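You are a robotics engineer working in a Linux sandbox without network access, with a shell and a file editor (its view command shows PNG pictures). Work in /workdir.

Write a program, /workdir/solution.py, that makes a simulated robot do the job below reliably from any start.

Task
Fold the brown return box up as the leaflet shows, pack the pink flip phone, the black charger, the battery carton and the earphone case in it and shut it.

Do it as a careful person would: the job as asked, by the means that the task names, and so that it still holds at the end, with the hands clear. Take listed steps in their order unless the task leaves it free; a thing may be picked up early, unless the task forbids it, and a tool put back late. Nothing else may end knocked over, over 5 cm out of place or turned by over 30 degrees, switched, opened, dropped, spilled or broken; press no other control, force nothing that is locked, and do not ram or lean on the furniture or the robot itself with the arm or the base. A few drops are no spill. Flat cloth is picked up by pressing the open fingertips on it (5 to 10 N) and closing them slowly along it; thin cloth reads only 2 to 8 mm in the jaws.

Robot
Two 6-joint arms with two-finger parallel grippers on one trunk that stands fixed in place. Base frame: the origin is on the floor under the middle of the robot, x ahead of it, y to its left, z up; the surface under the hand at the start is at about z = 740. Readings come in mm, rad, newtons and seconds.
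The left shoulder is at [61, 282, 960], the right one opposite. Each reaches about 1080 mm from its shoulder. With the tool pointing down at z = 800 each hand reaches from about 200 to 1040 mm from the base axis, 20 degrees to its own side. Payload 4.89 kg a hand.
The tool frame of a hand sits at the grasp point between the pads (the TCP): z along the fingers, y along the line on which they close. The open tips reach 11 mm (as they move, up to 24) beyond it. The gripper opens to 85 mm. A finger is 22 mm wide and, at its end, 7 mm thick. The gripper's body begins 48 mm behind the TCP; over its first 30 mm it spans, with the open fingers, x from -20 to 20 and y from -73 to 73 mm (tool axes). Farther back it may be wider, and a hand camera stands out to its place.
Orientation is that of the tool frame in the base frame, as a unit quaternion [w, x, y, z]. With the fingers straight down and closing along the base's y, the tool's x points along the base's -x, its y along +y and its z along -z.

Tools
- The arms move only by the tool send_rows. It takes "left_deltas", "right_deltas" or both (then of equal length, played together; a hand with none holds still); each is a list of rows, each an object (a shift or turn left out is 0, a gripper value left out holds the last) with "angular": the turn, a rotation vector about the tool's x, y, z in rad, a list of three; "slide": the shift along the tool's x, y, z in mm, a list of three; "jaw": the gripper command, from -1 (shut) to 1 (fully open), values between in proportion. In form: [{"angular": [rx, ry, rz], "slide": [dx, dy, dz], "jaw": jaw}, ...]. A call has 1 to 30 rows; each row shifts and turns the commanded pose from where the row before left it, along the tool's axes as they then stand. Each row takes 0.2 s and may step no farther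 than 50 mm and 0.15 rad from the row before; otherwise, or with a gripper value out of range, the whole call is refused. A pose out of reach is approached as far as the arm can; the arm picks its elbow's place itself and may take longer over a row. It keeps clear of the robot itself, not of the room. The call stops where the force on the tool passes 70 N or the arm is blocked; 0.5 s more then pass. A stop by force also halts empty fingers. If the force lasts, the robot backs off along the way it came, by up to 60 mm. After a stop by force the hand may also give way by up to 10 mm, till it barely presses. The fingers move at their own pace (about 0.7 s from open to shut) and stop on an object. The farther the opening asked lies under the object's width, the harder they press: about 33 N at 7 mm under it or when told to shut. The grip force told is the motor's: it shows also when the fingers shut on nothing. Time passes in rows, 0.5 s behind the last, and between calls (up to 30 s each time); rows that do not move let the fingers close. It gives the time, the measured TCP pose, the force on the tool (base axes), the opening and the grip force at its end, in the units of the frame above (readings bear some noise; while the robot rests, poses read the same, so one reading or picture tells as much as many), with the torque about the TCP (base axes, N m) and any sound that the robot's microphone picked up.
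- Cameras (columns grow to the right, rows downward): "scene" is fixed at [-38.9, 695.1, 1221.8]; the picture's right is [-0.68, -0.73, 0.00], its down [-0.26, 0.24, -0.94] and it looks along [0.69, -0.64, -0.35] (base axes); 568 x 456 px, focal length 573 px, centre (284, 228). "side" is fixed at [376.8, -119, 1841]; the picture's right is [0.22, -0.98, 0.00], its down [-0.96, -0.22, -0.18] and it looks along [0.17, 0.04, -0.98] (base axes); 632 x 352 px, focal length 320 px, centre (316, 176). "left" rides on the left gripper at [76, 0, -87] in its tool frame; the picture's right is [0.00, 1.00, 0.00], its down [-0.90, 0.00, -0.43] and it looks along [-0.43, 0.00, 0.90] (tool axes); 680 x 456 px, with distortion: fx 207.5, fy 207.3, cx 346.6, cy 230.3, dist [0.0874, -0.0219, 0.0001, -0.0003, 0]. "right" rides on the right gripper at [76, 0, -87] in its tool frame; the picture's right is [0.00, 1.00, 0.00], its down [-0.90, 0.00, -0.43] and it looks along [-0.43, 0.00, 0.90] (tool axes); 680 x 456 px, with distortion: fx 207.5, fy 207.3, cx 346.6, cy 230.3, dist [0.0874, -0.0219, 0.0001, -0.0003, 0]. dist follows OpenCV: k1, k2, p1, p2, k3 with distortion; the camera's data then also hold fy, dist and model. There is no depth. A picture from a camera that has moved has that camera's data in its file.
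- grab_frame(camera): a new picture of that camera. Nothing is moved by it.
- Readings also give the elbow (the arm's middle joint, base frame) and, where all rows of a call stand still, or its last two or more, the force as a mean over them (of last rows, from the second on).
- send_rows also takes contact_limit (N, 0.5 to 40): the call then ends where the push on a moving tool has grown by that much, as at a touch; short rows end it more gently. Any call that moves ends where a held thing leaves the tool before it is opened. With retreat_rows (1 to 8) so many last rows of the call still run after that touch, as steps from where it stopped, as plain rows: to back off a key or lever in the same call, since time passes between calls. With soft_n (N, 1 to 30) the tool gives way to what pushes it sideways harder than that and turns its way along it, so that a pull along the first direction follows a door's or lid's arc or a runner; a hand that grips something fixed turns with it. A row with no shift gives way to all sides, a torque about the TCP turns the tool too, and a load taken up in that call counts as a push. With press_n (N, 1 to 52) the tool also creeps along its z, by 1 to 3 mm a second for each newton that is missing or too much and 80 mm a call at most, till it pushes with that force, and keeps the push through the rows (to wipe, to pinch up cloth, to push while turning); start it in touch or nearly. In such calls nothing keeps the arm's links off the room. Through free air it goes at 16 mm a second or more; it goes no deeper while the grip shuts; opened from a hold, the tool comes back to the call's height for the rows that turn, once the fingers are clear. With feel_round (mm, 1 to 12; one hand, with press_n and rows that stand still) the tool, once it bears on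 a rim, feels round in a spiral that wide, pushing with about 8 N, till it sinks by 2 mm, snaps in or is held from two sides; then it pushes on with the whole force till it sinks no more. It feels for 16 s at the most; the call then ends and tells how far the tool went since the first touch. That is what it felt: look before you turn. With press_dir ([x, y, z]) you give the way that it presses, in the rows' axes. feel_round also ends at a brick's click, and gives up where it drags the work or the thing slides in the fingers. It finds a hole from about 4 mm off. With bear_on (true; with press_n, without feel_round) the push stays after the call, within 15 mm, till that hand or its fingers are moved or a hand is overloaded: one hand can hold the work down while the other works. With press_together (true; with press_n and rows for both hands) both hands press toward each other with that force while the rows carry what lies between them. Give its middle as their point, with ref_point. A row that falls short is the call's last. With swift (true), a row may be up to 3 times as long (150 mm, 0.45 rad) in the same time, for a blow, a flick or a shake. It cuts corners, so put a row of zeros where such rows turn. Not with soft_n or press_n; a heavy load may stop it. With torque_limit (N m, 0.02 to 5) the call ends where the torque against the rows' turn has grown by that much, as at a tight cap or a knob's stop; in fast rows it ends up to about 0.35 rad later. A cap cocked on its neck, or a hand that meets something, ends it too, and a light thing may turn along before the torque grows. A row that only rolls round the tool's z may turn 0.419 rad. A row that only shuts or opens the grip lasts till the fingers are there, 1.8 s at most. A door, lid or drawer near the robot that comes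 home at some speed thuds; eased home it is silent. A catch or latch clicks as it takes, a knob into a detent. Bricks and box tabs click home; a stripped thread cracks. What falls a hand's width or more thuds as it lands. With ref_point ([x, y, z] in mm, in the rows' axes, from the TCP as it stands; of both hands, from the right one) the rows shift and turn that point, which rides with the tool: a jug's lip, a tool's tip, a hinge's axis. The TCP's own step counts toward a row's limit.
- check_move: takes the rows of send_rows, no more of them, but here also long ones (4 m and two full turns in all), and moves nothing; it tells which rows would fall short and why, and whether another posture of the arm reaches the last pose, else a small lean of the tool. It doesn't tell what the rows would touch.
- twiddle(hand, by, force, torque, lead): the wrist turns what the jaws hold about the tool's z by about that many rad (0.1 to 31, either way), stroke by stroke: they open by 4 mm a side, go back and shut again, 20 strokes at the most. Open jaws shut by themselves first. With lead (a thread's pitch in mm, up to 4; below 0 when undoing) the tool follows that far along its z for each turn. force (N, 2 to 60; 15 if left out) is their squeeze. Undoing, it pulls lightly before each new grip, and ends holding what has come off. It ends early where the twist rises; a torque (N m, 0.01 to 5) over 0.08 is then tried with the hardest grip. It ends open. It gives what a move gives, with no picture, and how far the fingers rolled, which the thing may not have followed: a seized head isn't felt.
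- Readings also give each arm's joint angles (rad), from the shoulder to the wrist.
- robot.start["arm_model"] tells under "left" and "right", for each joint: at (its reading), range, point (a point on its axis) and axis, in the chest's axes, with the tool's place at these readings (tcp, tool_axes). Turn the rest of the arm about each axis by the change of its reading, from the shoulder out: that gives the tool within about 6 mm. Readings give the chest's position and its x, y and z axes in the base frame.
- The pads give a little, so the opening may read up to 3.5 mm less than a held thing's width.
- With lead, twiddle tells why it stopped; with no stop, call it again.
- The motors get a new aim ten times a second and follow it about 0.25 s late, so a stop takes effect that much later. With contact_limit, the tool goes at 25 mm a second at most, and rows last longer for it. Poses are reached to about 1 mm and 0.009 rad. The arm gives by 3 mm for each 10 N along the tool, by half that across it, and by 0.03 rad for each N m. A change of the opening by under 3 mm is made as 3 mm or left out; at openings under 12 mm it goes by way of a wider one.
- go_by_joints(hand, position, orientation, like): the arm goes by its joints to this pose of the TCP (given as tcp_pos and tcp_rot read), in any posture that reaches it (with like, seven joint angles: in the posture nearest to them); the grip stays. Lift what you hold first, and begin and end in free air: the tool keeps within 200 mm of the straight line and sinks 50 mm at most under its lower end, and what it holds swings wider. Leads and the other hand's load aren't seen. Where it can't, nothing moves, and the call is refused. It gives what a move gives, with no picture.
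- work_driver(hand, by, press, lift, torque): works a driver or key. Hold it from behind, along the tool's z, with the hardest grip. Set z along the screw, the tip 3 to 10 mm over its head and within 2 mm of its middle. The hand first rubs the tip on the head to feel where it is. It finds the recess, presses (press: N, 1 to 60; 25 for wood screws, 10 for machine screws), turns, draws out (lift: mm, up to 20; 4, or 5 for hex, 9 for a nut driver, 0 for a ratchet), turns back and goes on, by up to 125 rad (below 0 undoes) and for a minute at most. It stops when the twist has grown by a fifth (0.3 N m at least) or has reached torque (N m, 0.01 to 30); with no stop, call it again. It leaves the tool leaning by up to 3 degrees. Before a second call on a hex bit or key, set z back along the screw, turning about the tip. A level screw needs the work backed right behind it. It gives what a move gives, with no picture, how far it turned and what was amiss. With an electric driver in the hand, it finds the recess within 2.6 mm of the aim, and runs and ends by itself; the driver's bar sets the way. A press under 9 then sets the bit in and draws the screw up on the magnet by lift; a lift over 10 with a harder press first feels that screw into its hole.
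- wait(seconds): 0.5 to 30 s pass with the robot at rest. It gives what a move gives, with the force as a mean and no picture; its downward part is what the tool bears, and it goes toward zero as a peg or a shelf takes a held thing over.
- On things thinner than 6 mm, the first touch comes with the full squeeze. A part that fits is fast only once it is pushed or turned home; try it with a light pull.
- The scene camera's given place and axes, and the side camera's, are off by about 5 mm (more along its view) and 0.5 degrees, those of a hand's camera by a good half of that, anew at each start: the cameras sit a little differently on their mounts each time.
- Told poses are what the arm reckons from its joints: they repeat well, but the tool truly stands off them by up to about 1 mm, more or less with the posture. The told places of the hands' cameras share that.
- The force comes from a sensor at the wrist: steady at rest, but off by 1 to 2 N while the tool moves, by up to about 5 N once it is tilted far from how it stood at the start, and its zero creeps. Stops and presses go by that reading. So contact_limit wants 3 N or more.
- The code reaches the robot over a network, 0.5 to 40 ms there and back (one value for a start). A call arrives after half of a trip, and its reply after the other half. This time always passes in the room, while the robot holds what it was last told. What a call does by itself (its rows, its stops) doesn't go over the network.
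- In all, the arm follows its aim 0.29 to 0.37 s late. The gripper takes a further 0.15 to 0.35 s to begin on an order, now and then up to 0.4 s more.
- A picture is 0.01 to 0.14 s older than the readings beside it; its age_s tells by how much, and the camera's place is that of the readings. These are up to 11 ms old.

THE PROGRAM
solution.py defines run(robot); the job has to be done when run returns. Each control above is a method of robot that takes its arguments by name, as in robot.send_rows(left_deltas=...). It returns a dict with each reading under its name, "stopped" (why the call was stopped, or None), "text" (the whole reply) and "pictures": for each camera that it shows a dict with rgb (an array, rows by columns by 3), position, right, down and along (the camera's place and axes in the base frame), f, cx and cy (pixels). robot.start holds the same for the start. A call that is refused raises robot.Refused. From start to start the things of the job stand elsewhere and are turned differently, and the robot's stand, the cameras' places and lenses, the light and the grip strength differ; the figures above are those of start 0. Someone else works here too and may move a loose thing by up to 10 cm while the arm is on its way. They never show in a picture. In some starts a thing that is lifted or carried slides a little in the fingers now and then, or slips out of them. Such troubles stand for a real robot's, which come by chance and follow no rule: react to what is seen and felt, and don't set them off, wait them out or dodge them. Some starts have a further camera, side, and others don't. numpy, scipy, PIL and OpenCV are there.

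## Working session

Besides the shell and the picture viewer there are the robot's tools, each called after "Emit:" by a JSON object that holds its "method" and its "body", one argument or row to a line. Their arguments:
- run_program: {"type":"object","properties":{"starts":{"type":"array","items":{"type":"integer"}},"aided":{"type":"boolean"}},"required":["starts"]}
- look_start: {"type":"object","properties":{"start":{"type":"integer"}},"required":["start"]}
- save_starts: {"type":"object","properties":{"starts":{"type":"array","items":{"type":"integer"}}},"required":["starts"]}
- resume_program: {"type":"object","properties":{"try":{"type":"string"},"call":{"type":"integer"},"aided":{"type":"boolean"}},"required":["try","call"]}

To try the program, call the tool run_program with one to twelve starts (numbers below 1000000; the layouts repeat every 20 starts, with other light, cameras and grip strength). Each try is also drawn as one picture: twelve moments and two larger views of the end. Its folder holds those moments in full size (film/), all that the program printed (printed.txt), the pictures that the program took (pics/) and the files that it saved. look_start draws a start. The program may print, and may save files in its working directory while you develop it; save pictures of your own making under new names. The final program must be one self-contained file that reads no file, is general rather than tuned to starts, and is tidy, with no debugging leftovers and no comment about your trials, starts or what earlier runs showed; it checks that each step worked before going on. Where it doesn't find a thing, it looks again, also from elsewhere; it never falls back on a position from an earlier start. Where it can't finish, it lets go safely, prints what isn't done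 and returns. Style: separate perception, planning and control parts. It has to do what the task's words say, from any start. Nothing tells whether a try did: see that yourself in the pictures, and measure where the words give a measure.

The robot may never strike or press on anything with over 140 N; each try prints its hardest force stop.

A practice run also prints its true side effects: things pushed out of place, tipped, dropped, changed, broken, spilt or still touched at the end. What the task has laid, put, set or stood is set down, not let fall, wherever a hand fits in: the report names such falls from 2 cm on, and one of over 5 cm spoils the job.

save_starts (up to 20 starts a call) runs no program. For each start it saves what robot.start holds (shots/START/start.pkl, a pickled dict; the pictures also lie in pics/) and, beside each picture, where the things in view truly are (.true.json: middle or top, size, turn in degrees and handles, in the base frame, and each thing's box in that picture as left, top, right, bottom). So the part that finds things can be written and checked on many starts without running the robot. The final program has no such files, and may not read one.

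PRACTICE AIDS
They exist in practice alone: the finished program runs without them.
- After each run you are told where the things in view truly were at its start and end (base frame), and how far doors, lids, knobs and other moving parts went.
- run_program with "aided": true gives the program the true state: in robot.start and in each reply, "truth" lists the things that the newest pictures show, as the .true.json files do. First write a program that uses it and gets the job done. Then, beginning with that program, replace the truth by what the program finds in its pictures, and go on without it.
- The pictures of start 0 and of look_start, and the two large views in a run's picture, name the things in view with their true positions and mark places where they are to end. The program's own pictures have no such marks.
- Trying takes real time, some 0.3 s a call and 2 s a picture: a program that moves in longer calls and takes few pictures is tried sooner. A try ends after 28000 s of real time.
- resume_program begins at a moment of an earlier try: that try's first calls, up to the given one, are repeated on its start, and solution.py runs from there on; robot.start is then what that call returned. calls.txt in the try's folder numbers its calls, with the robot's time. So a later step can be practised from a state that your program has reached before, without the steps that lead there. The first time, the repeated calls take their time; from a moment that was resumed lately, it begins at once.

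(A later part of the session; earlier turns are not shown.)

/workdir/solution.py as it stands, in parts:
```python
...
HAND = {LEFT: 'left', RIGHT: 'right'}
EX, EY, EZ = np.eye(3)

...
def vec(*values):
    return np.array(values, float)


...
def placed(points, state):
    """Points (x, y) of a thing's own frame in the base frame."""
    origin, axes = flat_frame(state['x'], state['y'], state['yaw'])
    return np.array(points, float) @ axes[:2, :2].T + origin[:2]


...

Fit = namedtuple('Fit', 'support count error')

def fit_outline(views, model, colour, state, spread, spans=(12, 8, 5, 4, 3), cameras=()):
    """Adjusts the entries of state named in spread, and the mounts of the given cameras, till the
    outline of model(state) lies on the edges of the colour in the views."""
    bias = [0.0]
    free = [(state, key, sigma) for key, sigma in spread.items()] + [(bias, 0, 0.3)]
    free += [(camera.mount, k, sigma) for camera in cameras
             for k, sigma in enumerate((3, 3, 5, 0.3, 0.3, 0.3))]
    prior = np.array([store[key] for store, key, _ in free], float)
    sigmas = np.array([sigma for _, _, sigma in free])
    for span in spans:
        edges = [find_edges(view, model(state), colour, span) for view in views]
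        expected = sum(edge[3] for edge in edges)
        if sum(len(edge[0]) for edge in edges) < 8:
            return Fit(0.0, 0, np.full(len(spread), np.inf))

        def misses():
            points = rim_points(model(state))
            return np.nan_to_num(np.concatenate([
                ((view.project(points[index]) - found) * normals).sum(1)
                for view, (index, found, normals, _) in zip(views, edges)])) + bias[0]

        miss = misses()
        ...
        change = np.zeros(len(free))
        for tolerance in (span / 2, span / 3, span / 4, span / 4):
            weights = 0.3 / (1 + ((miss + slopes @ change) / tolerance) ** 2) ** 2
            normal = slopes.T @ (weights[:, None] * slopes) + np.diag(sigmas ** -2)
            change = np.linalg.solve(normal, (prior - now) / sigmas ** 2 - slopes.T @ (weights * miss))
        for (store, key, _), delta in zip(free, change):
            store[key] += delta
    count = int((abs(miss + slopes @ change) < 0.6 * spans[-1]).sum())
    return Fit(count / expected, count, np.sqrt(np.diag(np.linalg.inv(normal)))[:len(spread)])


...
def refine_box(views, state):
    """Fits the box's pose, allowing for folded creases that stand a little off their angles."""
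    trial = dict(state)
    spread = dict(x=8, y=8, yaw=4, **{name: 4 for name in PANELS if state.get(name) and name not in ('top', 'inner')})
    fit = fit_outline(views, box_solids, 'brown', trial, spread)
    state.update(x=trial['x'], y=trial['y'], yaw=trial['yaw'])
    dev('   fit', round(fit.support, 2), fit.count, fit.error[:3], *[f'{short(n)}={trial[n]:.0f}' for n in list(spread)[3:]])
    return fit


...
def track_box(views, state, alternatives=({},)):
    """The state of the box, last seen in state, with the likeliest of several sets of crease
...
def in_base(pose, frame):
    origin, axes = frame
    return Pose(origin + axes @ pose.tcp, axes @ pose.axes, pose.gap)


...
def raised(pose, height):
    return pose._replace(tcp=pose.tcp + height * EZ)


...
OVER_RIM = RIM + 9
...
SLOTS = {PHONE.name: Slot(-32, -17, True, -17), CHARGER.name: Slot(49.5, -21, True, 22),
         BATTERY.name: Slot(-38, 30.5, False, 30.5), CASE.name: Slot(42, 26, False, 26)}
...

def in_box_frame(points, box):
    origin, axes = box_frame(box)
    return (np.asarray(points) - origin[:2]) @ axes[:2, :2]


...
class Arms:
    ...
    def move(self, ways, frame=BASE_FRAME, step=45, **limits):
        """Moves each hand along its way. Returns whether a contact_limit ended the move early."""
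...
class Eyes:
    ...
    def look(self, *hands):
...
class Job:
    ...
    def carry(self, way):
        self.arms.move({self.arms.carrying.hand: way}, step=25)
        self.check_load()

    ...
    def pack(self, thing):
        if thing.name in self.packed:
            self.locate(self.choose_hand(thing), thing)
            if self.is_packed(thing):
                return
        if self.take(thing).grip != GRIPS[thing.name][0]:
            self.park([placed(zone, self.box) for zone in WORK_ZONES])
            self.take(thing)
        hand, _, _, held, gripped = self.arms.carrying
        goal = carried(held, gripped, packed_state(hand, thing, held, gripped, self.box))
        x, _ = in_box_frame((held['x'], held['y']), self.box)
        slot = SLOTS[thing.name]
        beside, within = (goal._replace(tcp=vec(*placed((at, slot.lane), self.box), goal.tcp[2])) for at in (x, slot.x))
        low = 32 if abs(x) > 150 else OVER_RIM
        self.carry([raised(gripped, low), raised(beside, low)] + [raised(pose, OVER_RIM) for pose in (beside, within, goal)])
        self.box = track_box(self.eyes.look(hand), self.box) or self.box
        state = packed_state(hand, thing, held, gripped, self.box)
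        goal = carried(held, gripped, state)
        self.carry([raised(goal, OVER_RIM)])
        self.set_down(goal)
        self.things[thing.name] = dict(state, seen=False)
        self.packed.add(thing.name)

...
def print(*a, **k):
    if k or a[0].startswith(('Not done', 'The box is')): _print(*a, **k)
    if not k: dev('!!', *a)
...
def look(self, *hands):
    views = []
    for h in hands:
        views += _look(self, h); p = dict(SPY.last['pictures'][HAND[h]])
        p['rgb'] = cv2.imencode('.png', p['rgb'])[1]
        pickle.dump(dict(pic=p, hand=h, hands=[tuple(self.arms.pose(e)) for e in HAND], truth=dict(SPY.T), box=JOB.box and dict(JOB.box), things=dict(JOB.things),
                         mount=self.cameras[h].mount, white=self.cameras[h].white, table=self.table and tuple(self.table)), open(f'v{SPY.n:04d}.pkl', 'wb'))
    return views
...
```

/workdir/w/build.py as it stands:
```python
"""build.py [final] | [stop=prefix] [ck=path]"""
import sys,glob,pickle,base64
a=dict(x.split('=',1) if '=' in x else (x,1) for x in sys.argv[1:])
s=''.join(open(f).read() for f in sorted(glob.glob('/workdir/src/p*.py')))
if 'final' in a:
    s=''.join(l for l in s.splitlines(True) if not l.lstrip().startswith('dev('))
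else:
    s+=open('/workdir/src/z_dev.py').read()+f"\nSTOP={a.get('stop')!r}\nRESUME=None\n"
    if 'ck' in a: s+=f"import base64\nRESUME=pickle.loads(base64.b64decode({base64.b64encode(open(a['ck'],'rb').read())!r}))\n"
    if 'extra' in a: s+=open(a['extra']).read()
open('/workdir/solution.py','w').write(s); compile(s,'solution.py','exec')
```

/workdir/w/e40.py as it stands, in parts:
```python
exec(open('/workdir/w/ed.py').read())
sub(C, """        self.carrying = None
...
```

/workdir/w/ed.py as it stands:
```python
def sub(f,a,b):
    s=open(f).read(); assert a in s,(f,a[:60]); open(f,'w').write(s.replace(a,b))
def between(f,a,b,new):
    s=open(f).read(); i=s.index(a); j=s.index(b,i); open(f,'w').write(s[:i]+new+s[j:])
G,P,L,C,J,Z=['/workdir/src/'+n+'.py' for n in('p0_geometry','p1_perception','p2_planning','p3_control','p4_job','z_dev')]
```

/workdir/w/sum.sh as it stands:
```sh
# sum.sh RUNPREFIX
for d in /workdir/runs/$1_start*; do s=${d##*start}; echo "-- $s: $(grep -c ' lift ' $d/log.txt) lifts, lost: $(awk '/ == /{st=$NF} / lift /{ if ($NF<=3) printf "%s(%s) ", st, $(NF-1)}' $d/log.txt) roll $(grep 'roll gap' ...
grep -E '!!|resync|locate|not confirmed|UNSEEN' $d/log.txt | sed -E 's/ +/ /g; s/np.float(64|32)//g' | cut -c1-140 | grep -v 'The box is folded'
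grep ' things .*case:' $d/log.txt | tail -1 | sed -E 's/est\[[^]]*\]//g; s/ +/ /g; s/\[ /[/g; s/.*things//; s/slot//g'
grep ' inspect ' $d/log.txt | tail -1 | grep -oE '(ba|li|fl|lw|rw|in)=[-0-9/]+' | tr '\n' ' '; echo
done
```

Emit:
{"method": "resume_program", "body": {
  "try": "035_start112",
  "call": 140,
  "aided": true
}}

```text
start 112: the program ran to its end; ended at 711 s after 281 calls; force stops 0; side effects: none; picture: runs/038_start112/film.png
truly, at the start (base frame, mm): brown return box middle [596.0, 53.0, 741.0], turned -117.0 degrees; pink flip phone middle [462.0, 259.0, 749.0], turned 103.0 degrees; brown return box inside top [597.0, 52.0, 743.0], turned -117.0 degrees; black charger middle [639.0, 378.0, 751.0], turned -14.0 degrees; battery carton middle [508.0, -146.0, 748.0], turned -91.0 degrees; earphone case middle [440.0, -231.0, 750.0], turned -160.0 degrees; brown return box right side middle [544.0, -48.0, 741.0], turned to 0.0 degrees (shut 90.0, open 0.0); brown return box right back ear middle [622.0, -88.0, 741.0], turned to 0.0 degrees (shut 90.0, open 0.0); brown return box right front ear middle [464.0, -6.0, 741.0], turned to -0.0 degrees (shut 90.0, open 0.0); brown return box right lid wing middle [704.0, -118.0, 741.0], turned to 0.0 degrees (shut 90.0, open 0.0); blue pin plug middle [750.0, 659.0, 744.0], turned -90.0 degrees; brown return box back wall middle [674.0, 12.0, 741.0], turned to -0.0 degrees (shut 90.0, open 0.0); blue charging lead middle [656.0, 685.0, 742.0]; leaflet middle [949.0, 349.0, 873.0], turned -90.0 degrees; brown return box front wall middle [517.0, 93.0, 741.0], turned to -0.0 degrees (shut 90.0, open 0.0); brown return box lid middle [748.0, -25.0, 741.0], turned to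 -0.0 degrees (shut 90.0, open 0.0)
truly, at the end (base frame, mm): brown return box middle [510.0, 56.0, 741.0], turned -92.0 degrees; pink flip phone middle [494.0, 88.0, 752.0], turned -2.0 degrees; brown return box inside top [511.0, 56.0, 743.0], turned -92.0 degrees; black charger middle [487.0, 6.0, 754.0], turned 178.0 degrees; battery carton middle [541.0, 93.0, 751.0], turned 179.0 degrees; ferrite rod middle [584.0, -585.0, 754.0], turned -90.0 degrees; square speaker middle [711.0, -579.0, 777.0], turned -90.0 degrees; brown return box left side middle [513.0, 148.0, 763.0], turned to 89.7 degrees (shut 90.0, open 0.0); brown return box left lid wing middle [517.0, 143.0, 767.0], turned to 88.9 degrees (shut 90.0, open 0.0); radio parts board middle [620.0, -677.0, 757.0], turned -90.0 degrees; amplifier board middle [704.0, -663.0, 783.0], turned -90.0 degrees; blue charging lead middle [656.0, 685.0, 742.0]; brown return box wall top middle [446.0, 58.0, 784.0], turned to 93.8 degrees (shut 90.0, open 0.0); brown return box lid middle [517.0, 56.0, 783.0], turned to 94.1 degrees (shut 90.0, open 0.0); blue pin plug middle [750.0, 659.0, 744.0], turned -90.0 degrees; brown return box lid flap middle [454.0, 58.0, 765.0], turned to 85.4 degrees (shut 90.0, open 0.0)
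truly, parts that move: brown return box right side turns from 90 (shut) to 0 (open) degrees: 0 at the start, 0 to 90.6 on the way, 89.7 at the end; brown return box right back ear turns from 90 (shut) to 0 (open) degrees: 0 at the start, 0 to 90.6 on the way, 89.3 at the end; brown return box right front ear turns from 90 (shut) to 0 (open) degrees: -0 at the start, -0 to 94 on the way, 89.5 at the end; brown return box right lid wing turns from 90 (shut) to 0 (open) degrees: 0 at the start, 0 to 155.8 on the way, 88.3 at the end; brown return box back wall turns from 90 (shut) to 0 (open) degrees: -0 at the start, -0.1 to 90.6 on the way, 87.1 at the end; brown return box front wall turns from 90 (shut) to 0 (open) degrees: -0 at the start, -0 to 90.7 on the way, 89.3 at the end; brown return box lid turns from 90 (shut) to 0 (open) degrees: -0 at the start, -1.7 to 94.1 on the way, 94.1 at the end; brown return box left back ear turns from 90 (shut) to 0 (open) degrees: 90.7 at the start, 89.3 to 90.7 on the way, 89.3 at the end
The box is folded, packed and shut.
421 calls 711 s
```

```bash
cd /workdir && grep -E 'seat|heard' runs/038_start112/log.txt | sed -E 's/ +/ /g' | cut -c1-160; bash w/sum.sh 038
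```

```text
 #177 send l:[-3.2 4.3 27.9] g0.0 r:[-0.4 -0.3 31.5] g41.6 heard: click, click
[177 294s] seat -10 12 [-3.2 4.3 27.9] 0
[183 307s] seat -50 12 [-3.1 4.8 29.4] 0
[187 315s] seat 50 12 [-1.7 3.4 27.2] 0
[191 323s] seat -50 17 [-4.8 3.4 41.6] 0
[195 331s] seat 50 17 [-8. 7.1 40.4] 0
[197 334s] !! stand up and lock the front wall: the tabs were not heard to click
-- 112: 8 lifts, lost:  roll 9.3   [ 0. -4122. -5488. -5860. -3778. -1605. -382.]
[197 334s] !! stand up and lock the front wall: the tabs were not heard to click
[352 597s] resync left 3.2 0.007 0.9
 phone: [-0.4 -1.1] z752 charger: [0.3 -1.3] z754 carton: [-1.1 -0.8] z751 case: [0.1 -0.5] z753
in=90/85 ba=89/87 li=91/94 fl=88/85 lw=90/89 rw=90/88 
```

```bash
cd /workdir && python3 w/build.py final && awk 'length>120{print FILENAME":"FNR": "length": "$0}' solution.py; python3 -m pyflakes solution.py 2>&1 | head; python3 - <<'E'
import ast,re,collections
src=open('/workdir/solution.py').read(); t=ast.parse(src)
words=collections.Counter(re.findall(r'[A-Za-z_]\w*',src))
for n in ast.walk(t):
    if isinstance(n,(ast.FunctionDef,ast.ClassDef)) and words[n.name]<2: print('unused def',n.name)
    if isinstance(n,ast.Name) and isinstance(n.ctx,ast.Store) and words[n.id]<2: print('unused name',n.id)
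    if isinstance(n,ast.Attribute) and isinstance(n.ctx,ast.Store) and words[n.attr]<2: print('unused attr',n.attr)
for f in ast.walk(t):
    if isinstance(f,ast.FunctionDef):
        st={x.id for x in ast.walk(f) if isinstance(x,ast.Name) and isinstance(x.ctx,ast.Store)}|{a.arg for a in f.args.args}
        ld={x.id for x in ast.walk(f) if isinstance(x,ast.Name) and isinstance(x.ctx,ast.Load)}
        u=st-ld-{'_','self'}
        if u: print(f.name,u)
print([w for w in('dev','truth','pickle','open') if re.search(r'\b'+w+r'\(',src)], len(src.splitlines()))
E
grep -n '\.error\|fit\.error' solution.py; grep -n '#' solution.py | grep -v '====' | cut -c1-130
```

```text
solution.py:1296: 124:         self.arms.move({hand: [raised(pose, min(45, self.arms.aim[hand].tcp[2] - in_base(pose, frame).tcp[2]))]}, frame, 25)
solution.py:1595: 125:         self.carry([raised(gripped, low), raised(beside, low)] + [raised(pose, OVER_RIM) for pose in (beside, within, goal)])
python3.13: No module named pyflakes
unused name EY
[] 1642
19:# Geometry
27:HALF = 1.25        # half the card's thickness
28:SIDE_X = 91.5      # creases of the sides
29:WING_X = 87.5      # creases of the lid wings
30:END_Y = 66.5       # creases of the front and back walls
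31:WALL = 43.0        # height of a wall from crease to crease
32:LID = 123.0        # depth of the lid
33:FLAP = 34.5        # width of the lid flap
34:WING = 35.0        # width of a lid wing
35:RIM = 46.0         # height of the folded tray
202:# Perception
580:# Planning
583:Pose = namedtuple('Pose', 'tcp axes gap')     # a gap of None leaves the fingers as they are
654:# ---- Folding strokes, in the box frame ----
837:# ---- Where the box is worked on, and where the things wait ----
907:# ---- Gripping and packing ----
909:# Direction of the line on which the fingers close and the grip point, both in the thing's frame;
910:# the width there, and how far under that width the fingers are sent. A thing is packed by the
911:# first of its grips; the others serve to get it out of a tight spot.
920:# Middle of each thing in the box, whether the fingers close along Y there, and the Y along which
921:# it is carried in, over a part of the base that is still empty.
984:# Control
1128:# The job
1131:# A step is done when its check holds. outcomes lists the sets of angles at which it may leave
1132:# the creases that it moves, the expected one first; focus is the Y at which to look afterwards.
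1213:    # ---- Looking ----
1289:    # ---- Touching ----
1337:    # ---- Making room ----
1387:    # ---- Folding ----
1501:    # ---- Packing ----
1608:    # ---- Shutting ----
```

```bash
cd /workdir && cat > w/e41.py <<'E'
exec(open('/workdir/w/ed.py').read())
sub(G, "EX, EY, EZ = np.eye(3)", "EX, EZ = np.eye(3)[[0, 2]]")
sub(P, "Fit = namedtuple('Fit', 'support count error')", "Fit = namedtuple('Fit', 'support count')     # share and number of the outline's points that lie on edges")
sub(P, "return Fit(0.0, 0, np.full(len(spread), np.inf))", "return Fit(0.0, 0)")
sub(P, "return Fit(count / expected, count, np.sqrt(np.diag(np.linalg.inv(normal)))[:len(spread)])", "return Fit(count / expected, count)")
sub(P, "fit.count, fit.error[:3], ", "fit.count, ")
sub(P, "    bias = [0.0]\n", "    bias = [0.0]     # how far blur moves all edges outward, in pixels\n")
sub(J, """        self.arms.move({hand: [raised(pose, min(45, self.arms.aim[hand].tcp[2] - in_base(pose, frame).tcp[2]))]}, frame, 25)
""", """        height = self.arms.aim[hand].tcp[2] - in_base(pose, frame).tcp[2]
        self.arms.move({hand: [raised(pose, min(height, 45))]}, frame, 25)
""")
between(J, "        x, _ = in_box_frame((held['x'], held['y']), self.box)", "        self.box = track_box(self.eyes.look(hand), self.box) or self.box",
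        "        self.carry(way_in(SLOTS[thing.name], held, gripped, goal, self.box))\n")
sub(L, """def in_box_frame(points, box):""", """def way_in(slot, held, gripped, goal, box):
    \"\"\"Low over the table to the slot's lane, up beside the box, and along the lane to above the goal.\"\"\"
    x, _ = in_box_frame((held['x'], held['y']), box)
    beside, within = (goal._replace(tcp=vec(*placed((at, slot.lane), box), goal.tcp[2])) for at in (x, slot.x))
    low = 32 if abs(x) > 150 else OVER_RIM
    return [raised(gripped, low), raised(beside, low)] + [raised(pose, OVER_RIM) for pose in (beside, within, goal)]


def in_box_frame(points, box):""")
E
python3 w/e41.py && python3 w/build.py && python3 w/mock.py 0 | tail -3 && python3 w/mock.py 14 | tail -3 && python3 w/build.py final && awk 'length>120' solution.py; sed -n '/    def pack(self/,/    def is_packed/p' solution.py; md5sum solution.py; cp solution.py w/final_v1.py
```

```text
The box is folded, packed and shut.
437 calls 609 s
cpu 9.18139386177063
The box is folded, packed and shut.
473 calls 668 s
cpu 9.622525453567505
    def pack(self, thing):
        if thing.name in self.packed:
            self.locate(self.choose_hand(thing), thing)
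            if self.is_packed(thing):
                return
        if self.take(thing).grip != GRIPS[thing.name][0]:
            self.park([placed(zone, self.box) for zone in WORK_ZONES])
            self.take(thing)
        hand, _, _, held, gripped = self.arms.carrying
        goal = carried(held, gripped, packed_state(hand, thing, held, gripped, self.box))
        self.carry(way_in(SLOTS[thing.name], held, gripped, goal, self.box))
        self.box = track_box(self.eyes.look(hand), self.box) or self.box
        state = packed_state(hand, thing, held, gripped, self.box)
        goal = carried(held, gripped, state)
        self.carry([raised(goal, OVER_RIM)])
        self.set_down(goal)
        self.things[thing.name] = dict(state, seen=False)
        self.packed.add(thing.name)

    def is_packed(self, thing):
b3f8c3eee1020d502d133a3e285369a9  solution.py
```

Emit:
{"method": "run_program", "body": {
  "starts": [4200,7302,1524,9085,3348,6010,2774,8816,5498,1367]
}}

```text
start 4200: the program ran to its end; ended at 683 s after 412 calls; force stops 0; side effects: none; picture: runs/039_start4200/film.png
truly, at the start (base frame, mm): brown return box middle [544.0, -22.0, 741.0], turned -87.0 degrees; pink flip phone middle [618.0, 161.0, 749.0], turned -96.0 degrees; brown return box inside top [546.0, -22.0, 743.0], turned -87.0 degrees; black charger middle [689.0, 243.0, 751.0], turned 116.0 degrees; battery carton middle [734.0, -253.0, 748.0], turned 64.0 degrees; earphone case middle [453.0, -247.0, 750.0], turned 161.0 degrees; brown return box right side middle [549.0, -135.0, 741.0], turned to 0.0 degrees (shut 90.0, open 0.0); brown return box right back ear middle [636.0, -131.0, 741.0], turned to 0.0 degrees (shut 90.0, open 0.0); brown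 return box left side middle [539.0, 91.0, 741.0], turned to 0.0 degrees (shut 90.0, open 0.0); brown return box right front ear middle [459.0, -139.0, 741.0], turned to -0.0 degrees (shut 90.0, open 0.0); brown return box right lid wing middle [722.0, -118.0, 741.0], turned to 0.0 degrees (shut 90.0, open 0.0); brown return box left front ear middle [449.0, 87.0, 741.0], turned to -0.0 degrees (shut 90.0, open 0.0); brown return box left back ear middle [627.0, 94.0, 741.0], turned to 0.0 degrees (shut 90.0, open 0.0); brown return box back wall middle [632.0, -18.0, 741.0], turned to -0.0 degrees (shut 90.0, open 0.0); brown return box left lid wing middle [713.0, 88.0, 741.0], turned to 0.0 degrees (shut 90.0, open 0.0); brown return box front wall middle [456.0, -26.0, 741.0], turned to -0.0 degrees (shut 90.0, open 0.0)
truly, at the end (base frame, mm): brown return box middle [504.0, -19.0, 741.0], turned -93.0 degrees; pink flip phone middle [490.0, 15.0, 752.0], turned 177.0 degrees; brown return box inside top [506.0, -19.0, 743.0], turned -93.0 degrees; black charger middle [481.0, -66.0, 754.0], turned -3.0 degrees; battery carton middle [536.0, 17.0, 751.0], turned -3.0 degrees; earphone case middle [529.0, -63.0, 753.0], turned 128.0 degrees; blue charging lead middle [656.0, 585.0, 742.0]; ferrite rod middle [584.0, -685.0, 754.0], turned -90.0 degrees; blue pin plug middle [750.0, 559.0, 744.0], turned -90.0 degrees; brown return box right side middle [499.0, -111.0, 763.0], turned to 89.2 degrees (shut 90.0, open 0.0); brown return box right lid wing middle [504.0, -106.0, 768.0], turned to 89.5 degrees (shut 90.0, open 0.0); square speaker middle [711.0, -679.0, 777.0], turned -90.0 degrees; yellow charging lead middle [656.0, 695.0, 742.0]; blue wide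 plug middle [746.0, 611.0, 744.0], turned -90.0 degrees; brown return box right back ear middle [564.0, -90.0, 763.0], turned to 89.3 degrees (shut 90.0, open 0.0); brown return box right front ear middle [437.0, -80.0, 763.0], turned to 89.5 degrees (shut 90.0, open 0.0)
truly, parts that move: brown return box right side turns from 90 (shut) to 0 (open) degrees: 0 at the start, 0 to 154.9 on the way, 89.2 at the end; brown return box right back ear turns from 90 (shut) to 0 (open) degrees: 0 at the start, -59.2 to 168.1 on the way, 89.3 at the end; brown return box left side turns from 90 (shut) to 0 (open) degrees: 0 at the start, 0 to 153.5 on the way, 89.2 at the end; brown return box right front ear turns from 90 (shut) to 0 (open) degrees: -0 at the start, -59.3 to 170.3 on the way, 89.5 at the end; brown return box right lid wing turns from 90 (shut) to 0 (open) degrees: 0 at the start, 0 to 154.9 on the way, 89.5 at the end; brown return box left front ear turns from 90 (shut) to 0 (open) degrees: -0 at the start, -56 to 169.3 on the way, 89.5 at the end; brown return box left back ear turns from 90 (shut) to 0 (open) degrees: 0 at the start, -56 to 168.9 on the way, 89.3 at the end; brown return box back wall turns from 90 (shut) to 0 (open) degrees: -0 at the start, -0.2 to 90.6 on the way, 87.1 at the end
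The box is folded, packed and shut.

start 7302: the program ran to its end; ended at 791 s after 470 calls; force stops 0; side effects: none; picture: runs/039_start7302/film.png
truly, at the start (base frame, mm): brown return box middle [643.0, -77.0, 741.0], turned -105.0 degrees; pink flip phone middle [764.0, 265.0, 749.0], turned 132.0 degrees; brown return box inside top [644.0, -78.0, 743.0], turned -105.0 degrees; black charger middle [699.0, 158.0, 751.0], turned 164.0 degrees; battery carton middle [586.0, -261.0, 748.0], turned 131.0 degrees; earphone case middle [667.0, -282.0, 750.0], turned -67.0 degrees; brown return box left front ear middle [585.0, 55.0, 741.0], turned to -0.0 degrees (shut 90.0, open 0.0); brown return box left side middle [672.0, 32.0, 741.0], turned to 0.0 degrees (shut 90.0, open 0.0); brown return box right side middle [613.0, -187.0, 741.0], turned to 0.0 degrees (shut 90.0, open 0.0); brown return box right front ear middle [526.0, -163.0, 741.0], turned to -0.0 degrees (shut 90.0, open 0.0); brown return box right back ear middle [697.0, -209.0, 741.0], turned to 0.0 degrees (shut 90.0, open 0.0); brown return box left back ear middle [757.0, 9.0, 741.0], turned to 0.0 degrees (shut 90.0, open 0.0); brown return box front wall middle [557.0, -54.0, 741.0], turned to -0.0 degrees (shut 90.0, open 0.0); brown return box wall top middle [533.0, -48.0, 741.0], turned to -0.0 degrees (shut 90.0, open 0.0); brown return box inner wall middle [510.0, -41.0, 741.0], turned to 0.0 degrees (shut 90.0, open 0.0); brown return box right lid wing middle [783.0, -222.0, 741.0], turned to 0.0 degrees (shut 90.0, open 0.0)
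truly, at the end (base frame, mm): brown return box middle [555.0, -65.0, 741.0], turned -92.0 degrees; pink flip phone middle [540.0, -34.0, 752.0], turned -2.0 degrees; brown return box inside top [557.0, -65.0, 743.0], turned -92.0 degrees; black charger middle [531.0, -112.0, 754.0], turned 178.0 degrees; battery carton middle [587.0, -29.0, 751.0], turned 178.0 degrees; earphone case middle [579.0, -109.0, 753.0], turned -84.0 degrees; blue charging lead middle [706.0, 535.0, 742.0]; brown return box right side middle [551.0, -157.0, 763.0], turned to 89.2 degrees (shut 90.0, open 0.0); brown return box right lid wing middle [556.0, -153.0, 768.0], turned to 87.7 degrees (shut 90.0, open 0.0); brown return box right front ear middle [489.0, -128.0, 763.0], turned to 89.5 degrees (shut 90.0, open 0.0); brown return box right back ear middle [616.0, -135.0, 763.0], turned to 89.3 degrees (shut 90.0, open 0.0); yellow charging lead middle [706.0, 645.0, 742.0]; blue pin plug middle [800.0, 509.0, 744.0], turned -90.0 degrees; ferrite rod middle [634.0, -735.0, 754.0], turned -90.0 degrees; brown return box wall top middle [492.0, -63.0, 785.0], turned to 89.2 degrees (shut 90.0, open 0.0); blue wide plug middle [796.0, 561.0, 744.0], turned -90.0 degrees
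truly, parts that move: brown return box left front ear turns from 90 (shut) to 0 (open) degrees: -0 at the start, -57.3 to 169.2 on the way, 89.5 at the end; brown return box left side turns from 90 (shut) to 0 (open) degrees: 0 at the start, 0 to 154.2 on the way, 89.2 at the end; brown return box right side turns from 90 (shut) to 0 (open) degrees: 0 at the start, 0 to 152 on the way, 89.2 at the end; brown return box right front ear turns from 90 (shut) to 0 (open) degrees: -0 at the start, -50.5 to 169.9 on the way, 89.5 at the end; brown return box right back ear turns from 90 (shut) to 0 (open) degrees: 0 at the start, -50.5 to 169.1 on the way, 89.3 at the end; brown return box left back ear turns from 90 (shut) to 0 (open) degrees: 0 at the start, -57.3 to 169.6 on the way, 89.3 at the end; brown return box front wall turns from 90 (shut) to 0 (open) degrees: -0 at the start, -0 to 90.7 on the way, 89.3 at the end; brown return box wall top turns from 90 (shut) to 0 (open) degrees: -0 at the start, -0.5 to 98.4 on the way, 89.2 at the end
stand up and lock the front wall: the tabs were not heard to click
The box is folded, packed and shut.

start 1524: the program ran to its end; ended at 703 s after 429 calls; force stops 0; side effects: none; picture: runs/039_start1524/film.png
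truly, at the start (base frame, mm): brown return box middle [573.0, 24.0, 741.0], turned -96.0 degrees; pink flip phone middle [640.0, 222.0, 749.0], turned -145.0 degrees; brown return box inside top [574.0, 24.0, 743.0], turned -96.0 degrees; black charger middle [512.0, 358.0, 751.0], turned -141.0 degrees; battery carton middle [521.0, -263.0, 748.0], turned 43.0 degrees; earphone case middle [741.0, -177.0, 750.0], turned -84.0 degrees; brown return box left side middle [585.0, 136.0, 741.0], turned to 0.0 degrees (shut 90.0, open 0.0); brown return box left front ear middle [495.0, 146.0, 741.0], turned to -0.0 degrees (shut 90.0, open 0.0); brown return box left back ear middle [672.0, 127.0, 741.0], turned to 0.0 degrees (shut 90.0, open 0.0); brown return box right side middle [560.0, -89.0, 741.0], turned to 0.0 degrees (shut 90.0, open 0.0); brown return box right front ear middle [471.0, -79.0, 741.0], turned to -0.0 degrees (shut 90.0, open 0.0); brown return box right back ear middle [648.0, -98.0, 741.0], turned to 0.0 degrees (shut 90.0, open 0.0); brown return box left lid wing middle [757.0, 107.0, 741.0], turned to 0.0 degrees (shut 90.0, open 0.0); brown return box front wall middle [485.0, 33.0, 741.0], turned to -0.0 degrees (shut 90.0, open 0.0); brown return box wall top middle [460.0, 36.0, 741.0], turned to -0.0 degrees (shut 90.0, open 0.0); brown return box inner wall middle [436.0, 38.0, 741.0], turned to 0.0 degrees (shut 90.0, open 0.0)
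truly, at the end (base frame, mm): brown return box middle [505.0, 29.0, 741.0], turned -92.0 degrees; pink flip phone middle [488.0, 61.0, 752.0], turned 178.0 degrees; brown return box inside top [507.0, 29.0, 743.0], turned -92.0 degrees; black charger middle [482.0, -20.0, 754.0], turned 178.0 degrees; battery carton middle [537.0, 67.0, 751.0], turned -2.0 degrees; earphone case middle [529.0, -13.0, 753.0], turned -116.0 degrees; ferrite rod middle [584.0, -635.0, 754.0], turned -90.0 degrees; blue charging lead middle [656.0, 635.0, 742.0]; square speaker middle [711.0, -629.0, 777.0], turned -90.0 degrees; brown return box left side middle [509.0, 121.0, 763.0], turned to 89.3 degrees (shut 90.0, open 0.0); brown return box left lid wing middle [513.0, 116.0, 767.0], turned to 89.1 degrees (shut 90.0, open 0.0); brown return box left front ear middle [444.0, 96.0, 763.0], turned to 89.5 degrees (shut 90.0, open 0.0); blue pin plug middle [750.0, 609.0, 744.0], turned -90.0 degrees; radio parts board middle [620.0, -727.0, 757.0], turned -90.0 degrees; brown return box left back ear middle [571.0, 94.0, 763.0], turned to 89.3 degrees (shut 90.0, open 0.0); amplifier board middle [704.0, -713.0, 783.0], turned -90.0 degrees
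truly, parts that move: brown return box left side turns from 90 (shut) to 0 (open) degrees: 0 at the start, 0 to 152.5 on the way, 89.3 at the end; brown return box left front ear turns from 90 (shut) to 0 (open) degrees: -0 at the start, -52.5 to 170.4 on the way, 89.5 at the end; brown return box left back ear turns from 90 (shut) to 0 (open) degrees: 0 at the start, -52.4 to 169.2 on the way, 89.3 at the end; brown return box right side turns from 90 (shut) to 0 (open) degrees: 0 at the start, 0 to 152.5 on the way, 89.3 at the end; brown return box right front ear turns from 90 (shut) to 0 (open) degrees: -0 at the start, -51.6 to 169.4 on the way, 89.5 at the end; brown return box right back ear turns from 90 (shut) to 0 (open) degrees: 0 at the start, -51.5 to 168.9 on the way, 89.3 at the end; brown return box left lid wing turns from 90 (shut) to 0 (open) degrees: 0 at the start, 0 to 154.6 on the way, 89.1 at the end; brown return box front wall turns from 90 (shut) to 0 (open) degrees: -0 at the start, -0 to 90.7 on the way, 89.3 at the end
The box is folded, packed and shut.

start 9085: the program ran to its end; ended at 652 s after 417 calls; force stops 0; side effects: none; picture: runs/039_start9085/film.png
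truly, at the start (base frame, mm): brown return box middle [597.0, 1.0, 741.0], turned -104.0 degrees; pink flip phone middle [461.0, 195.0, 749.0], turned 25.0 degrees; brown return box inside top [599.0, 1.0, 743.0], turned -104.0 degrees; black charger middle [729.0, 246.0, 751.0], turned 93.0 degrees; battery carton middle [575.0, -186.0, 748.0], turned -7.0 degrees; earphone case middle [562.0, -277.0, 750.0], turned -102.0 degrees; brown return box right side middle [569.0, -109.0, 741.0], turned to 0.0 degrees (shut 90.0, open 0.0); brown return box right front ear middle [482.0, -86.0, 741.0], turned to -0.0 degrees (shut 90.0, open 0.0); brown return box right back ear middle [654.0, -130.0, 741.0], turned to 0.0 degrees (shut 90.0, open 0.0); brown return box front wall middle [511.0, 23.0, 741.0], turned to -0.0 degrees (shut 90.0, open 0.0); brown return box wall top middle [487.0, 29.0, 741.0], turned to -0.0 degrees (shut 90.0, open 0.0); brown return box right lid wing middle [740.0, -141.0, 741.0], turned to 0.0 degrees (shut 90.0, open 0.0); brown return box back wall middle [682.0, -21.0, 741.0], turned to -0.0 degrees (shut 90.0, open 0.0); brown return box inner wall middle [463.0, 35.0, 741.0], turned to 0.0 degrees (shut 90.0, open 0.0); brown return box left front ear middle [537.0, 133.0, 741.0], turned to -0.0 degrees (shut 90.0, open 0.0); brown return box lid middle [763.0, -41.0, 741.0], turned to -0.0 degrees (shut 90.0, open 0.0)
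truly, at the end (base frame, mm): brown return box middle [503.0, 4.0, 741.0], turned -92.0 degrees; pink flip phone middle [486.0, 36.0, 752.0], turned -2.0 degrees; brown return box inside top [505.0, 4.0, 743.0], turned -92.0 degrees; black charger middle [481.0, -43.0, 754.0], turned -2.0 degrees; battery carton middle [535.0, 39.0, 751.0], turned -3.0 degrees; earphone case middle [527.0, -39.0, 753.0], turned -120.0 degrees; blue charging lead middle [656.0, 585.0, 742.0]; ferrite rod middle [584.0, -685.0, 754.0], turned -90.0 degrees; blue pin plug middle [750.0, 559.0, 744.0], turned -90.0 degrees; square speaker middle [711.0, -679.0, 777.0], turned -90.0 degrees; yellow charging lead middle [656.0, 695.0, 742.0]; brown return box left side middle [507.0, 96.0, 763.0], turned to 90.3 degrees (shut 90.0, open 0.0); brown return box left lid wing middle [512.0, 91.0, 767.0], turned to 88.8 degrees (shut 90.0, open 0.0); blue wide plug middle [746.0, 611.0, 744.0], turned -90.0 degrees; brown return box right side middle [500.0, -87.0, 763.0], turned to 90.1 degrees (shut 90.0, open 0.0); brown return box right lid wing middle [505.0, -83.0, 767.0], turned to 89.1 degrees (shut 90.0, open 0.0)
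truly, parts that move: brown return box right side turns from 90 (shut) to 0 (open) degrees: 0 at the start, 0 to 153.8 on the way, 90.1 at the end; brown return box right front ear turns from 90 (shut) to 0 (open) degrees: -0 at the start, -56.4 to 169.9 on the way, 89.5 at the end; brown return box right back ear turns from 90 (shut) to 0 (open) degrees: 0 at the start, -56.4 to 168.9 on the way, 89.4 at the end; brown return box front wall turns from 90 (shut) to 0 (open) degrees: -0 at the start, -0 to 90.7 on the way, 89.3 at the end; brown return box wall top turns from 90 (shut) to 0 (open) degrees: -0 at the start, -0.7 to 98.4 on the way, 92.2 at the end; brown return box right lid wing turns from 90 (shut) to 0 (open) degrees: 0 at the start, 0 to 155.3 on the way, 89.1 at the end; brown return box back wall turns from 90 (shut) to 0 (open) degrees: -0 at the start, -0.3 to 90.6 on the way, 87.1 at the end; brown return box inner wall turns from 90 (shut) to 0 (open) degrees: 0 at the start, -1.3 to 108.7 on the way, 86.8 at the end
The box is folded, packed and shut.

start 3348: the program ran to its end; ended at 863 s after 499 calls; force stops 0; side effects: none; picture: runs/039_start3348/film.png
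truly, at the start (base frame, mm): brown return box middle [541.0, 76.0, 741.0], turned -106.0 degrees; pink flip phone middle [443.0, 295.0, 749.0], turned 162.0 degrees; brown return box inside top [542.0, 76.0, 743.0], turned -106.0 degrees; black charger middle [745.0, 216.0, 751.0], turned 93.0 degrees; battery carton middle [403.0, -82.0, 748.0], turned 103.0 degrees; earphone case middle [555.0, -210.0, 750.0], turned -93.0 degrees; brown return box right back ear middle [594.0, -56.0, 741.0], turned to 0.0 degrees (shut 90.0, open 0.0); brown return box right side middle [510.0, -33.0, 741.0], turned to 0.0 degrees (shut 90.0, open 0.0); leaflet middle [898.0, 349.0, 873.0], turned -91.0 degrees; brown return box right lid wing middle [680.0, -70.0, 741.0], turned to 0.0 degrees (shut 90.0, open 0.0); brown return box right front ear middle [423.0, -8.0, 741.0], turned to -0.0 degrees (shut 90.0, open 0.0); brown return box back wall middle [625.0, 52.0, 741.0], turned to -0.0 degrees (shut 90.0, open 0.0); brown return box left back ear middle [656.0, 161.0, 741.0], turned to 0.0 degrees (shut 90.0, open 0.0); brown return box left side middle [571.0, 185.0, 741.0], turned to 0.0 degrees (shut 90.0, open 0.0); brown return box lid middle [705.0, 29.0, 741.0], turned to -0.0 degrees (shut 90.0, open 0.0); brown return box front wall middle [456.0, 100.0, 741.0], turned to -0.0 degrees (shut 90.0, open 0.0)
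truly, at the end (base frame, mm): brown return box middle [450.0, 73.0, 741.0], turned -105.0 degrees; pink flip phone middle [439.0, 109.0, 752.0], turned -15.0 degrees; brown return box inside top [451.0, 73.0, 743.0], turned -105.0 degrees; black charger middle [696.0, 298.0, 751.0], turned 94.0 degrees; battery carton middle [407.0, -151.0, 748.0], turned 103.0 degrees; earphone case middle [555.0, -210.0, 750.0], turned -93.0 degrees; ferrite rod middle [534.0, -585.0, 754.0], turned -90.0 degrees; square speaker middle [661.0, -579.0, 777.0], turned -90.0 degrees; brown return box left side middle [473.0, 162.0, 763.0], turned to 88.1 degrees (shut 90.0, open 0.0); amplifier board middle [654.0, -663.0, 783.0], turned -90.0 degrees; radio parts board middle [570.0, -677.0, 757.0], turned -90.0 degrees; brown return box left front ear middle [406.0, 152.0, 764.0], turned to 91.9 degrees (shut 90.0, open 0.0); brown return box left lid wing middle [613.0, 121.0, 815.0], turned to 85.9 degrees (shut 90.0, open 0.0); blue charging lead middle [606.0, 685.0, 742.0]; brown return box left back ear middle [528.0, 123.0, 764.0], turned to 91.0 degrees (shut 90.0, open 0.0); blue pin plug middle [700.0, 659.0, 744.0], turned -90.0 degrees
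truly, parts that move: brown return box right back ear turns from 90 (shut) to 0 (open) degrees: 0 at the start, -55.2 to 168.1 on the way, 90.5 at the end; brown return box right side turns from 90 (shut) to 0 (open) degrees: 0 at the start, 0 to 153.6 on the way, 89.5 at the end; brown return box right lid wing turns from 90 (shut) to 0 (open) degrees: 0 at the start, 0 to 155 on the way, 89.3 at the end; brown return box right front ear turns from 90 (shut) to 0 (open) degrees: -0 at the start, -55.3 to 169.4 on the way, 93 at the end; brown return box back wall turns from 90 (shut) to 0 (open) degrees: -0 at the start, -0.2 to 42.9 on the way, 35 at the end; brown return box left back ear turns from 90 (shut) to 0 (open) degrees: 0 at the start, -52.8 to 168.9 on the way, 91 at the end; brown return box left side turns from 90 (shut) to 0 (open) degrees: 0 at the start, 0 to 152.5 on the way, 88.1 at the end; brown return box lid turns from 90 (shut) to 0 (open) degrees: -0 at the start, -0.9 to 14 on the way, -0.8 at the end
stand up and lock the front wall: the tabs were not heard to click
pack the black charger: something lies under the black charger
pack the black charger: something lies under the black charger
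pack the black charger: something lies under the black charger
pack the black charger: something lies under the black charger
pack the black charger: something lies under the black charger
pack the black charger: something lies under the black charger
Not done: pack the black charger; pack the battery carton; pack the earphone case; shut the lid

start 6010: the program ran to its end; ended at 705 s after 437 calls; force stops 0; side effects: none; picture: runs/039_start6010/film.png
truly, at the start (base frame, mm): brown return box middle [665.0, -103.0, 741.0], turned -113.0 degrees; pink flip phone middle [802.0, 153.0, 749.0], turned -56.0 degrees; brown return box inside top [666.0, -103.0, 743.0], turned -113.0 degrees; black charger middle [607.0, 115.0, 751.0], turned 163.0 degrees; battery carton middle [469.0, -249.0, 748.0], turned 173.0 degrees; earphone case middle [579.0, -288.0, 750.0], turned 46.0 degrees; brown return box left front ear middle [625.0, 36.0, 741.0], turned to -0.0 degrees (shut 90.0, open 0.0); brown return box right side middle [621.0, -207.0, 741.0], turned to 0.0 degrees (shut 90.0, open 0.0); brown return box right front ear middle [538.0, -172.0, 741.0], turned to -0.0 degrees (shut 90.0, open 0.0); brown return box left side middle [708.0, 2.0, 741.0], turned to 0.0 degrees (shut 90.0, open 0.0); brown return box right back ear middle [702.0, -241.0, 741.0], turned to 0.0 degrees (shut 90.0, open 0.0); brown return box wall top middle [560.0, -59.0, 741.0], turned to -0.0 degrees (shut 90.0, open 0.0); brown return box inner wall middle [538.0, -50.0, 741.0], turned to 0.0 degrees (shut 90.0, open 0.0); brown return box front wall middle [583.0, -69.0, 741.0], turned to -0.0 degrees (shut 90.0, open 0.0); brown return box left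 back ear middle [789.0, -32.0, 741.0], turned to 0.0 degrees (shut 90.0, open 0.0); brown return box right lid wing middle [785.0, -265.0, 741.0], turned to 0.0 degrees (shut 90.0, open 0.0)
truly, at the end (base frame, mm): brown return box middle [551.0, -69.0, 741.0], turned -93.0 degrees; pink flip phone middle [535.0, -34.0, 752.0], turned 178.0 degrees; brown return box inside top [553.0, -69.0, 743.0], turned -93.0 degrees; black charger middle [527.0, -116.0, 754.0], turned 177.0 degrees; battery carton middle [583.0, -32.0, 751.0], turned 177.0 degrees; earphone case middle [574.0, -111.0, 753.0], turned 29.0 degrees; blue charging lead middle [706.0, 536.0, 742.0]; brown return box right side middle [547.0, -160.0, 763.0], turned to 89.8 degrees (shut 90.0, open 0.0); brown return box right lid wing middle [552.0, -156.0, 766.0], turned to 89.1 degrees (shut 90.0, open 0.0); brown return box right front ear middle [485.0, -131.0, 763.0], turned to 89.5 degrees (shut 90.0, open 0.0); brown return box right back ear middle [612.0, -139.0, 763.0], turned to 89.3 degrees (shut 90.0, open 0.0); yellow charging lead middle [706.0, 645.0, 742.0]; blue pin plug middle [800.0, 509.0, 744.0], turned -90.0 degrees; ferrite rod middle [634.0, -735.0, 754.0], turned -90.0 degrees; brown return box wall top middle [488.0, -66.0, 784.0], turned to 91.8 degrees (shut 90.0, open 0.0); brown return box lid middle [558.0, -69.0, 782.0], turned to 94.8 degrees (shut 90.0, open 0.0)
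truly, parts that move: brown return box left front ear turns from 90 (shut) to 0 (open) degrees: -0 at the start, -48 to 168.8 on the way, 89.5 at the end; brown return box right side turns from 90 (shut) to 0 (open) degrees: 0 at the start, 0 to 153.1 on the way, 89.8 at the end; brown return box right front ear turns from 90 (shut) to 0 (open) degrees: -0 at the start, -54.6 to 168.9 on the way, 89.5 at the end; brown return box left side turns from 90 (shut) to 0 (open) degrees: 0 at the start, 0 to 151.5 on the way, 89.7 at the end; brown return box right back ear turns from 90 (shut) to 0 (open) degrees: 0 at the start, -54.6 to 169 on the way, 89.3 at the end; brown return box wall top turns from 90 (shut) to 0 (open) degrees: -0 at the start, -0.5 to 98.4 on the way, 91.8 at the end; brown return box inner wall turns from 90 (shut) to 0 (open) degrees: 0 at the start, -1.1 to 108.5 on the way, 87.3 at the end; brown return box front wall turns from 90 (shut) to 0 (open) degrees: -0 at the start, -0 to 90.7 on the way, 89.3 at the end
The box is folded, packed and shut.

start 2774: the program ran to its end; ended at 750 s after 457 calls; force stops 0; side effects: none; picture: runs/039_start2774/film.png
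truly, at the start (base frame, mm): brown return box middle [597.0, 68.0, 741.0], turned 127.0 degrees; pink flip phone middle [603.0, 283.0, 749.0], turned -178.0 degrees; brown return box inside top [596.0, 67.0, 743.0], turned 127.0 degrees; black charger middle [830.0, 92.0, 751.0], turned 113.0 degrees; battery carton middle [618.0, -201.0, 748.0], turned 89.0 degrees; earphone case middle [858.0, -187.0, 750.0], turned -17.0 degrees; brown return box right front ear middle [602.0, 213.0, 741.0], turned to -0.0 degrees (shut 90.0, open 0.0); brown return box right side middle [530.0, 159.0, 741.0], turned to 0.0 degrees (shut 90.0, open 0.0); brown return box wall top middle [688.0, 136.0, 741.0], turned to -0.0 degrees (shut 90.0, open 0.0); brown return box inner wall middle [708.0, 151.0, 741.0], turned to -0.0 degrees (shut 90.0, open 0.0); brown return box front wall middle [668.0, 121.0, 741.0], turned to -0.0 degrees (shut 90.0, open 0.0); brown return box right back ear middle [460.0, 107.0, 741.0], turned to 0.0 degrees (shut 90.0, open 0.0); brown return box left lid wing middle [519.0, -118.0, 741.0], turned to 0.0 degrees (shut 90.0, open 0.0); brown return box left back ear middle [595.0, -74.0, 741.0], turned to 0.0 degrees (shut 90.0, open 0.0); brown return box left front ear middle [737.0, 32.0, 741.0], turned to -0.0 degrees (shut 90.0, open 0.0); brown return box back wall middle [527.0, 16.0, 741.0], turned to -0.0 degrees (shut 90.0, open 0.0)
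truly, at the end (base frame, mm): brown return box middle [553.0, 70.0, 741.0], turned -93.0 degrees; pink flip phone middle [537.0, 102.0, 752.0], turned 177.0 degrees; brown return box inside top [555.0, 70.0, 743.0], turned -93.0 degrees; black charger middle [530.0, 23.0, 754.0], turned -3.0 degrees; battery carton middle [585.0, 108.0, 751.0], turned -3.0 degrees; earphone case middle [576.0, 27.0, 753.0], turned -49.0 degrees; brown return box left side middle [558.0, 162.0, 763.0], turned to 89.3 degrees (shut 90.0, open 0.0); brown return box left lid wing middle [562.0, 157.0, 768.0], turned to 89.4 degrees (shut 90.0, open 0.0); blue charging lead middle [706.0, 585.0, 742.0]; brown return box left front ear middle [493.0, 138.0, 763.0], turned to 89.5 degrees (shut 90.0, open 0.0); ferrite rod middle [634.0, -685.0, 754.0], turned -90.0 degrees; brown return box left back ear middle [620.0, 134.0, 763.0], turned to 89.3 degrees (shut 90.0, open 0.0); brown return box wall top middle [490.0, 73.0, 784.0], turned to 91.1 degrees (shut 90.0, open 0.0); brown return box lid flap middle [498.0, 73.0, 766.0], turned to 85.8 degrees (shut 90.0, open 0.0); brown return box lid middle [560.0, 70.0, 784.0], turned to 93.7 degrees (shut 90.0, open 0.0); brown return box front wall middle [487.0, 73.0, 763.0], turned to 89.3 degrees (shut 90.0, open 0.0)
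truly, parts that move: brown return box right front ear turns from 90 (shut) to 0 (open) degrees: -0 at the start, -48.4 to 169.1 on the way, 89.5 at the end; brown return box right side turns from 90 (shut) to 0 (open) degrees: 0 at the start, 0 to 151.4 on the way, 89.3 at the end; brown return box wall top turns from 90 (shut) to 0 (open) degrees: -0 at the start, -0.1 to 98.2 on the way, 91.1 at the end; brown return box inner wall turns from 90 (shut) to 0 (open) degrees: -0 at the start, -0.6 to 99.4 on the way, 87.9 at the end; brown return box front wall turns from 90 (shut) to 0 (open) degrees: -0 at the start, -0 to 90.7 on the way, 89.3 at the end; brown return box right back ear turns from 90 (shut) to 0 (open) degrees: 0 at the start, -48.3 to 169.3 on the way, 89.3 at the end; brown return box left lid wing turns from 90 (shut) to 0 (open) degrees: 0 at the start, 0 to 155 on the way, 89.4 at the end; brown return box left back ear turns from 90 (shut) to 0 (open) degrees: 0 at the start, -56.6 to 168.4 on the way, 89.3 at the end
pack the battery carton: the battery carton is not in the fingers
The box is folded, packed and shut.

start 8816: the program ran to its end; ended at 942 s after 551 calls; force stops 0; side effects: none; picture: runs/039_start8816/film.png
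truly, at the start (base frame, mm): brown return box middle [612.0, 42.0, 741.0], turned -145.0 degrees; pink flip phone middle [463.0, 335.0, 749.0], turned -178.0 degrees; brown return box inside top [613.0, 41.0, 743.0], turned -145.0 degrees; black charger middle [632.0, 309.0, 751.0], turned -10.0 degrees; battery carton middle [420.0, -152.0, 748.0], turned 139.0 degrees; earphone case middle [528.0, -170.0, 750.0], turned -76.0 degrees; brown return box right lid wing middle [628.0, -159.0, 741.0], turned to 0.0 degrees (shut 90.0, open 0.0); brown return box right back ear middle [570.0, -94.0, 741.0], turned to 0.0 degrees (shut 90.0, open 0.0); brown return box lid middle [710.0, -98.0, 741.0], turned to -0.0 degrees (shut 90.0, open 0.0); brown return box back wall middle [663.0, -30.0, 741.0], turned to -0.0 degrees (shut 90.0, open 0.0); brown return box lid flap middle [756.0, -162.0, 741.0], turned to 0.0 degrees (shut 90.0, open 0.0); brown return box right side middle [519.0, -23.0, 741.0], turned to 0.0 degrees (shut 90.0, open 0.0); brown return box left front ear middle [652.0, 181.0, 741.0], turned to -0.0 degrees (shut 90.0, open 0.0); brown return box left lid wing middle [796.0, -41.0, 741.0], turned to 0.0 degrees (shut 90.0, open 0.0); brown return box inner wall middle [533.0, 155.0, 741.0], turned to 0.0 degrees (shut 90.0, open 0.0); brown return box left back ear middle [755.0, 36.0, 741.0], turned to 0.0 degrees (shut 90.0, open 0.0)
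truly, at the end (base frame, mm): brown return box middle [514.0, 49.0, 741.0], turned -93.0 degrees; pink flip phone middle [499.0, 81.0, 752.0], turned 176.0 degrees; brown return box inside top [516.0, 49.0, 743.0], turned -93.0 degrees; black charger middle [491.0, 1.0, 754.0], turned -3.0 degrees; battery carton middle [547.0, 85.0, 751.0], turned 177.0 degrees; earphone case middle [538.0, 5.0, 753.0], turned -93.0 degrees; ferrite rod middle [584.0, -635.0, 754.0], turned -90.0 degrees; blue charging lead middle [656.0, 635.0, 742.0]; square speaker middle [711.0, -629.0, 777.0], turned -90.0 degrees; brown return box left side middle [520.0, 140.0, 763.0], turned to 89.4 degrees (shut 90.0, open 0.0); brown return box left lid wing middle [524.0, 136.0, 767.0], turned to 88.4 degrees (shut 90.0, open 0.0); brown return box left front ear middle [455.0, 117.0, 763.0], turned to 89.5 degrees (shut 90.0, open 0.0); brown return box left back ear middle [581.0, 112.0, 763.0], turned to 89.3 degrees (shut 90.0, open 0.0); blue pin plug middle [750.0, 609.0, 744.0], turned -90.0 degrees; radio parts board middle [620.0, -727.0, 757.0], turned -90.0 degrees; amplifier board middle [704.0, -713.0, 783.0], turned -90.0 degrees
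truly, parts that move: brown return box right lid wing turns from 90 (shut) to 0 (open) degrees: 0 at the start, 0 to 154.9 on the way, 88.7 at the end; brown return box right back ear turns from 90 (shut) to 0 (open) degrees: 0 at the start, -51.1 to 168.4 on the way, 89.3 at the end; brown return box lid turns from 90 (shut) to 0 (open) degrees: -0 at the start, -2.1 to 93.8 on the way, 93.8 at the end; brown return box back wall turns from 90 (shut) to 0 (open) degrees: -0 at the start, -0.2 to 90.6 on the way, 87.1 at the end; brown return box lid flap turns from 90 (shut) to 0 (open) degrees: 0 at the start, 0 to 103.1 on the way, 85.7 at the end; brown return box right side turns from 90 (shut) to 0 (open) degrees: 0 at the start, 0 to 152.6 on the way, 89.3 at the end; brown return box left front ear turns from 90 (shut) to 0 (open) degrees: -0 at the start, -59.5 to 169.2 on the way, 89.5 at the end; brown return box left lid wing turns from 90 (shut) to 0 (open) degrees: 0 at the start, 0 to 155.3 on the way, 88.4 at the end
stand up and lock the front wall: the inner wall does not lie against the front wall
stand up and lock the front wall: the inner wall does not lie against the front wall
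stand up and lock the front wall: the inner wall does not lie against the front wall
The box is folded, packed and shut.

start 5498: the program ran to its end; ended at 641 s after 393 calls; force stops 0; side effects: none; picture: runs/039_start5498/film.png
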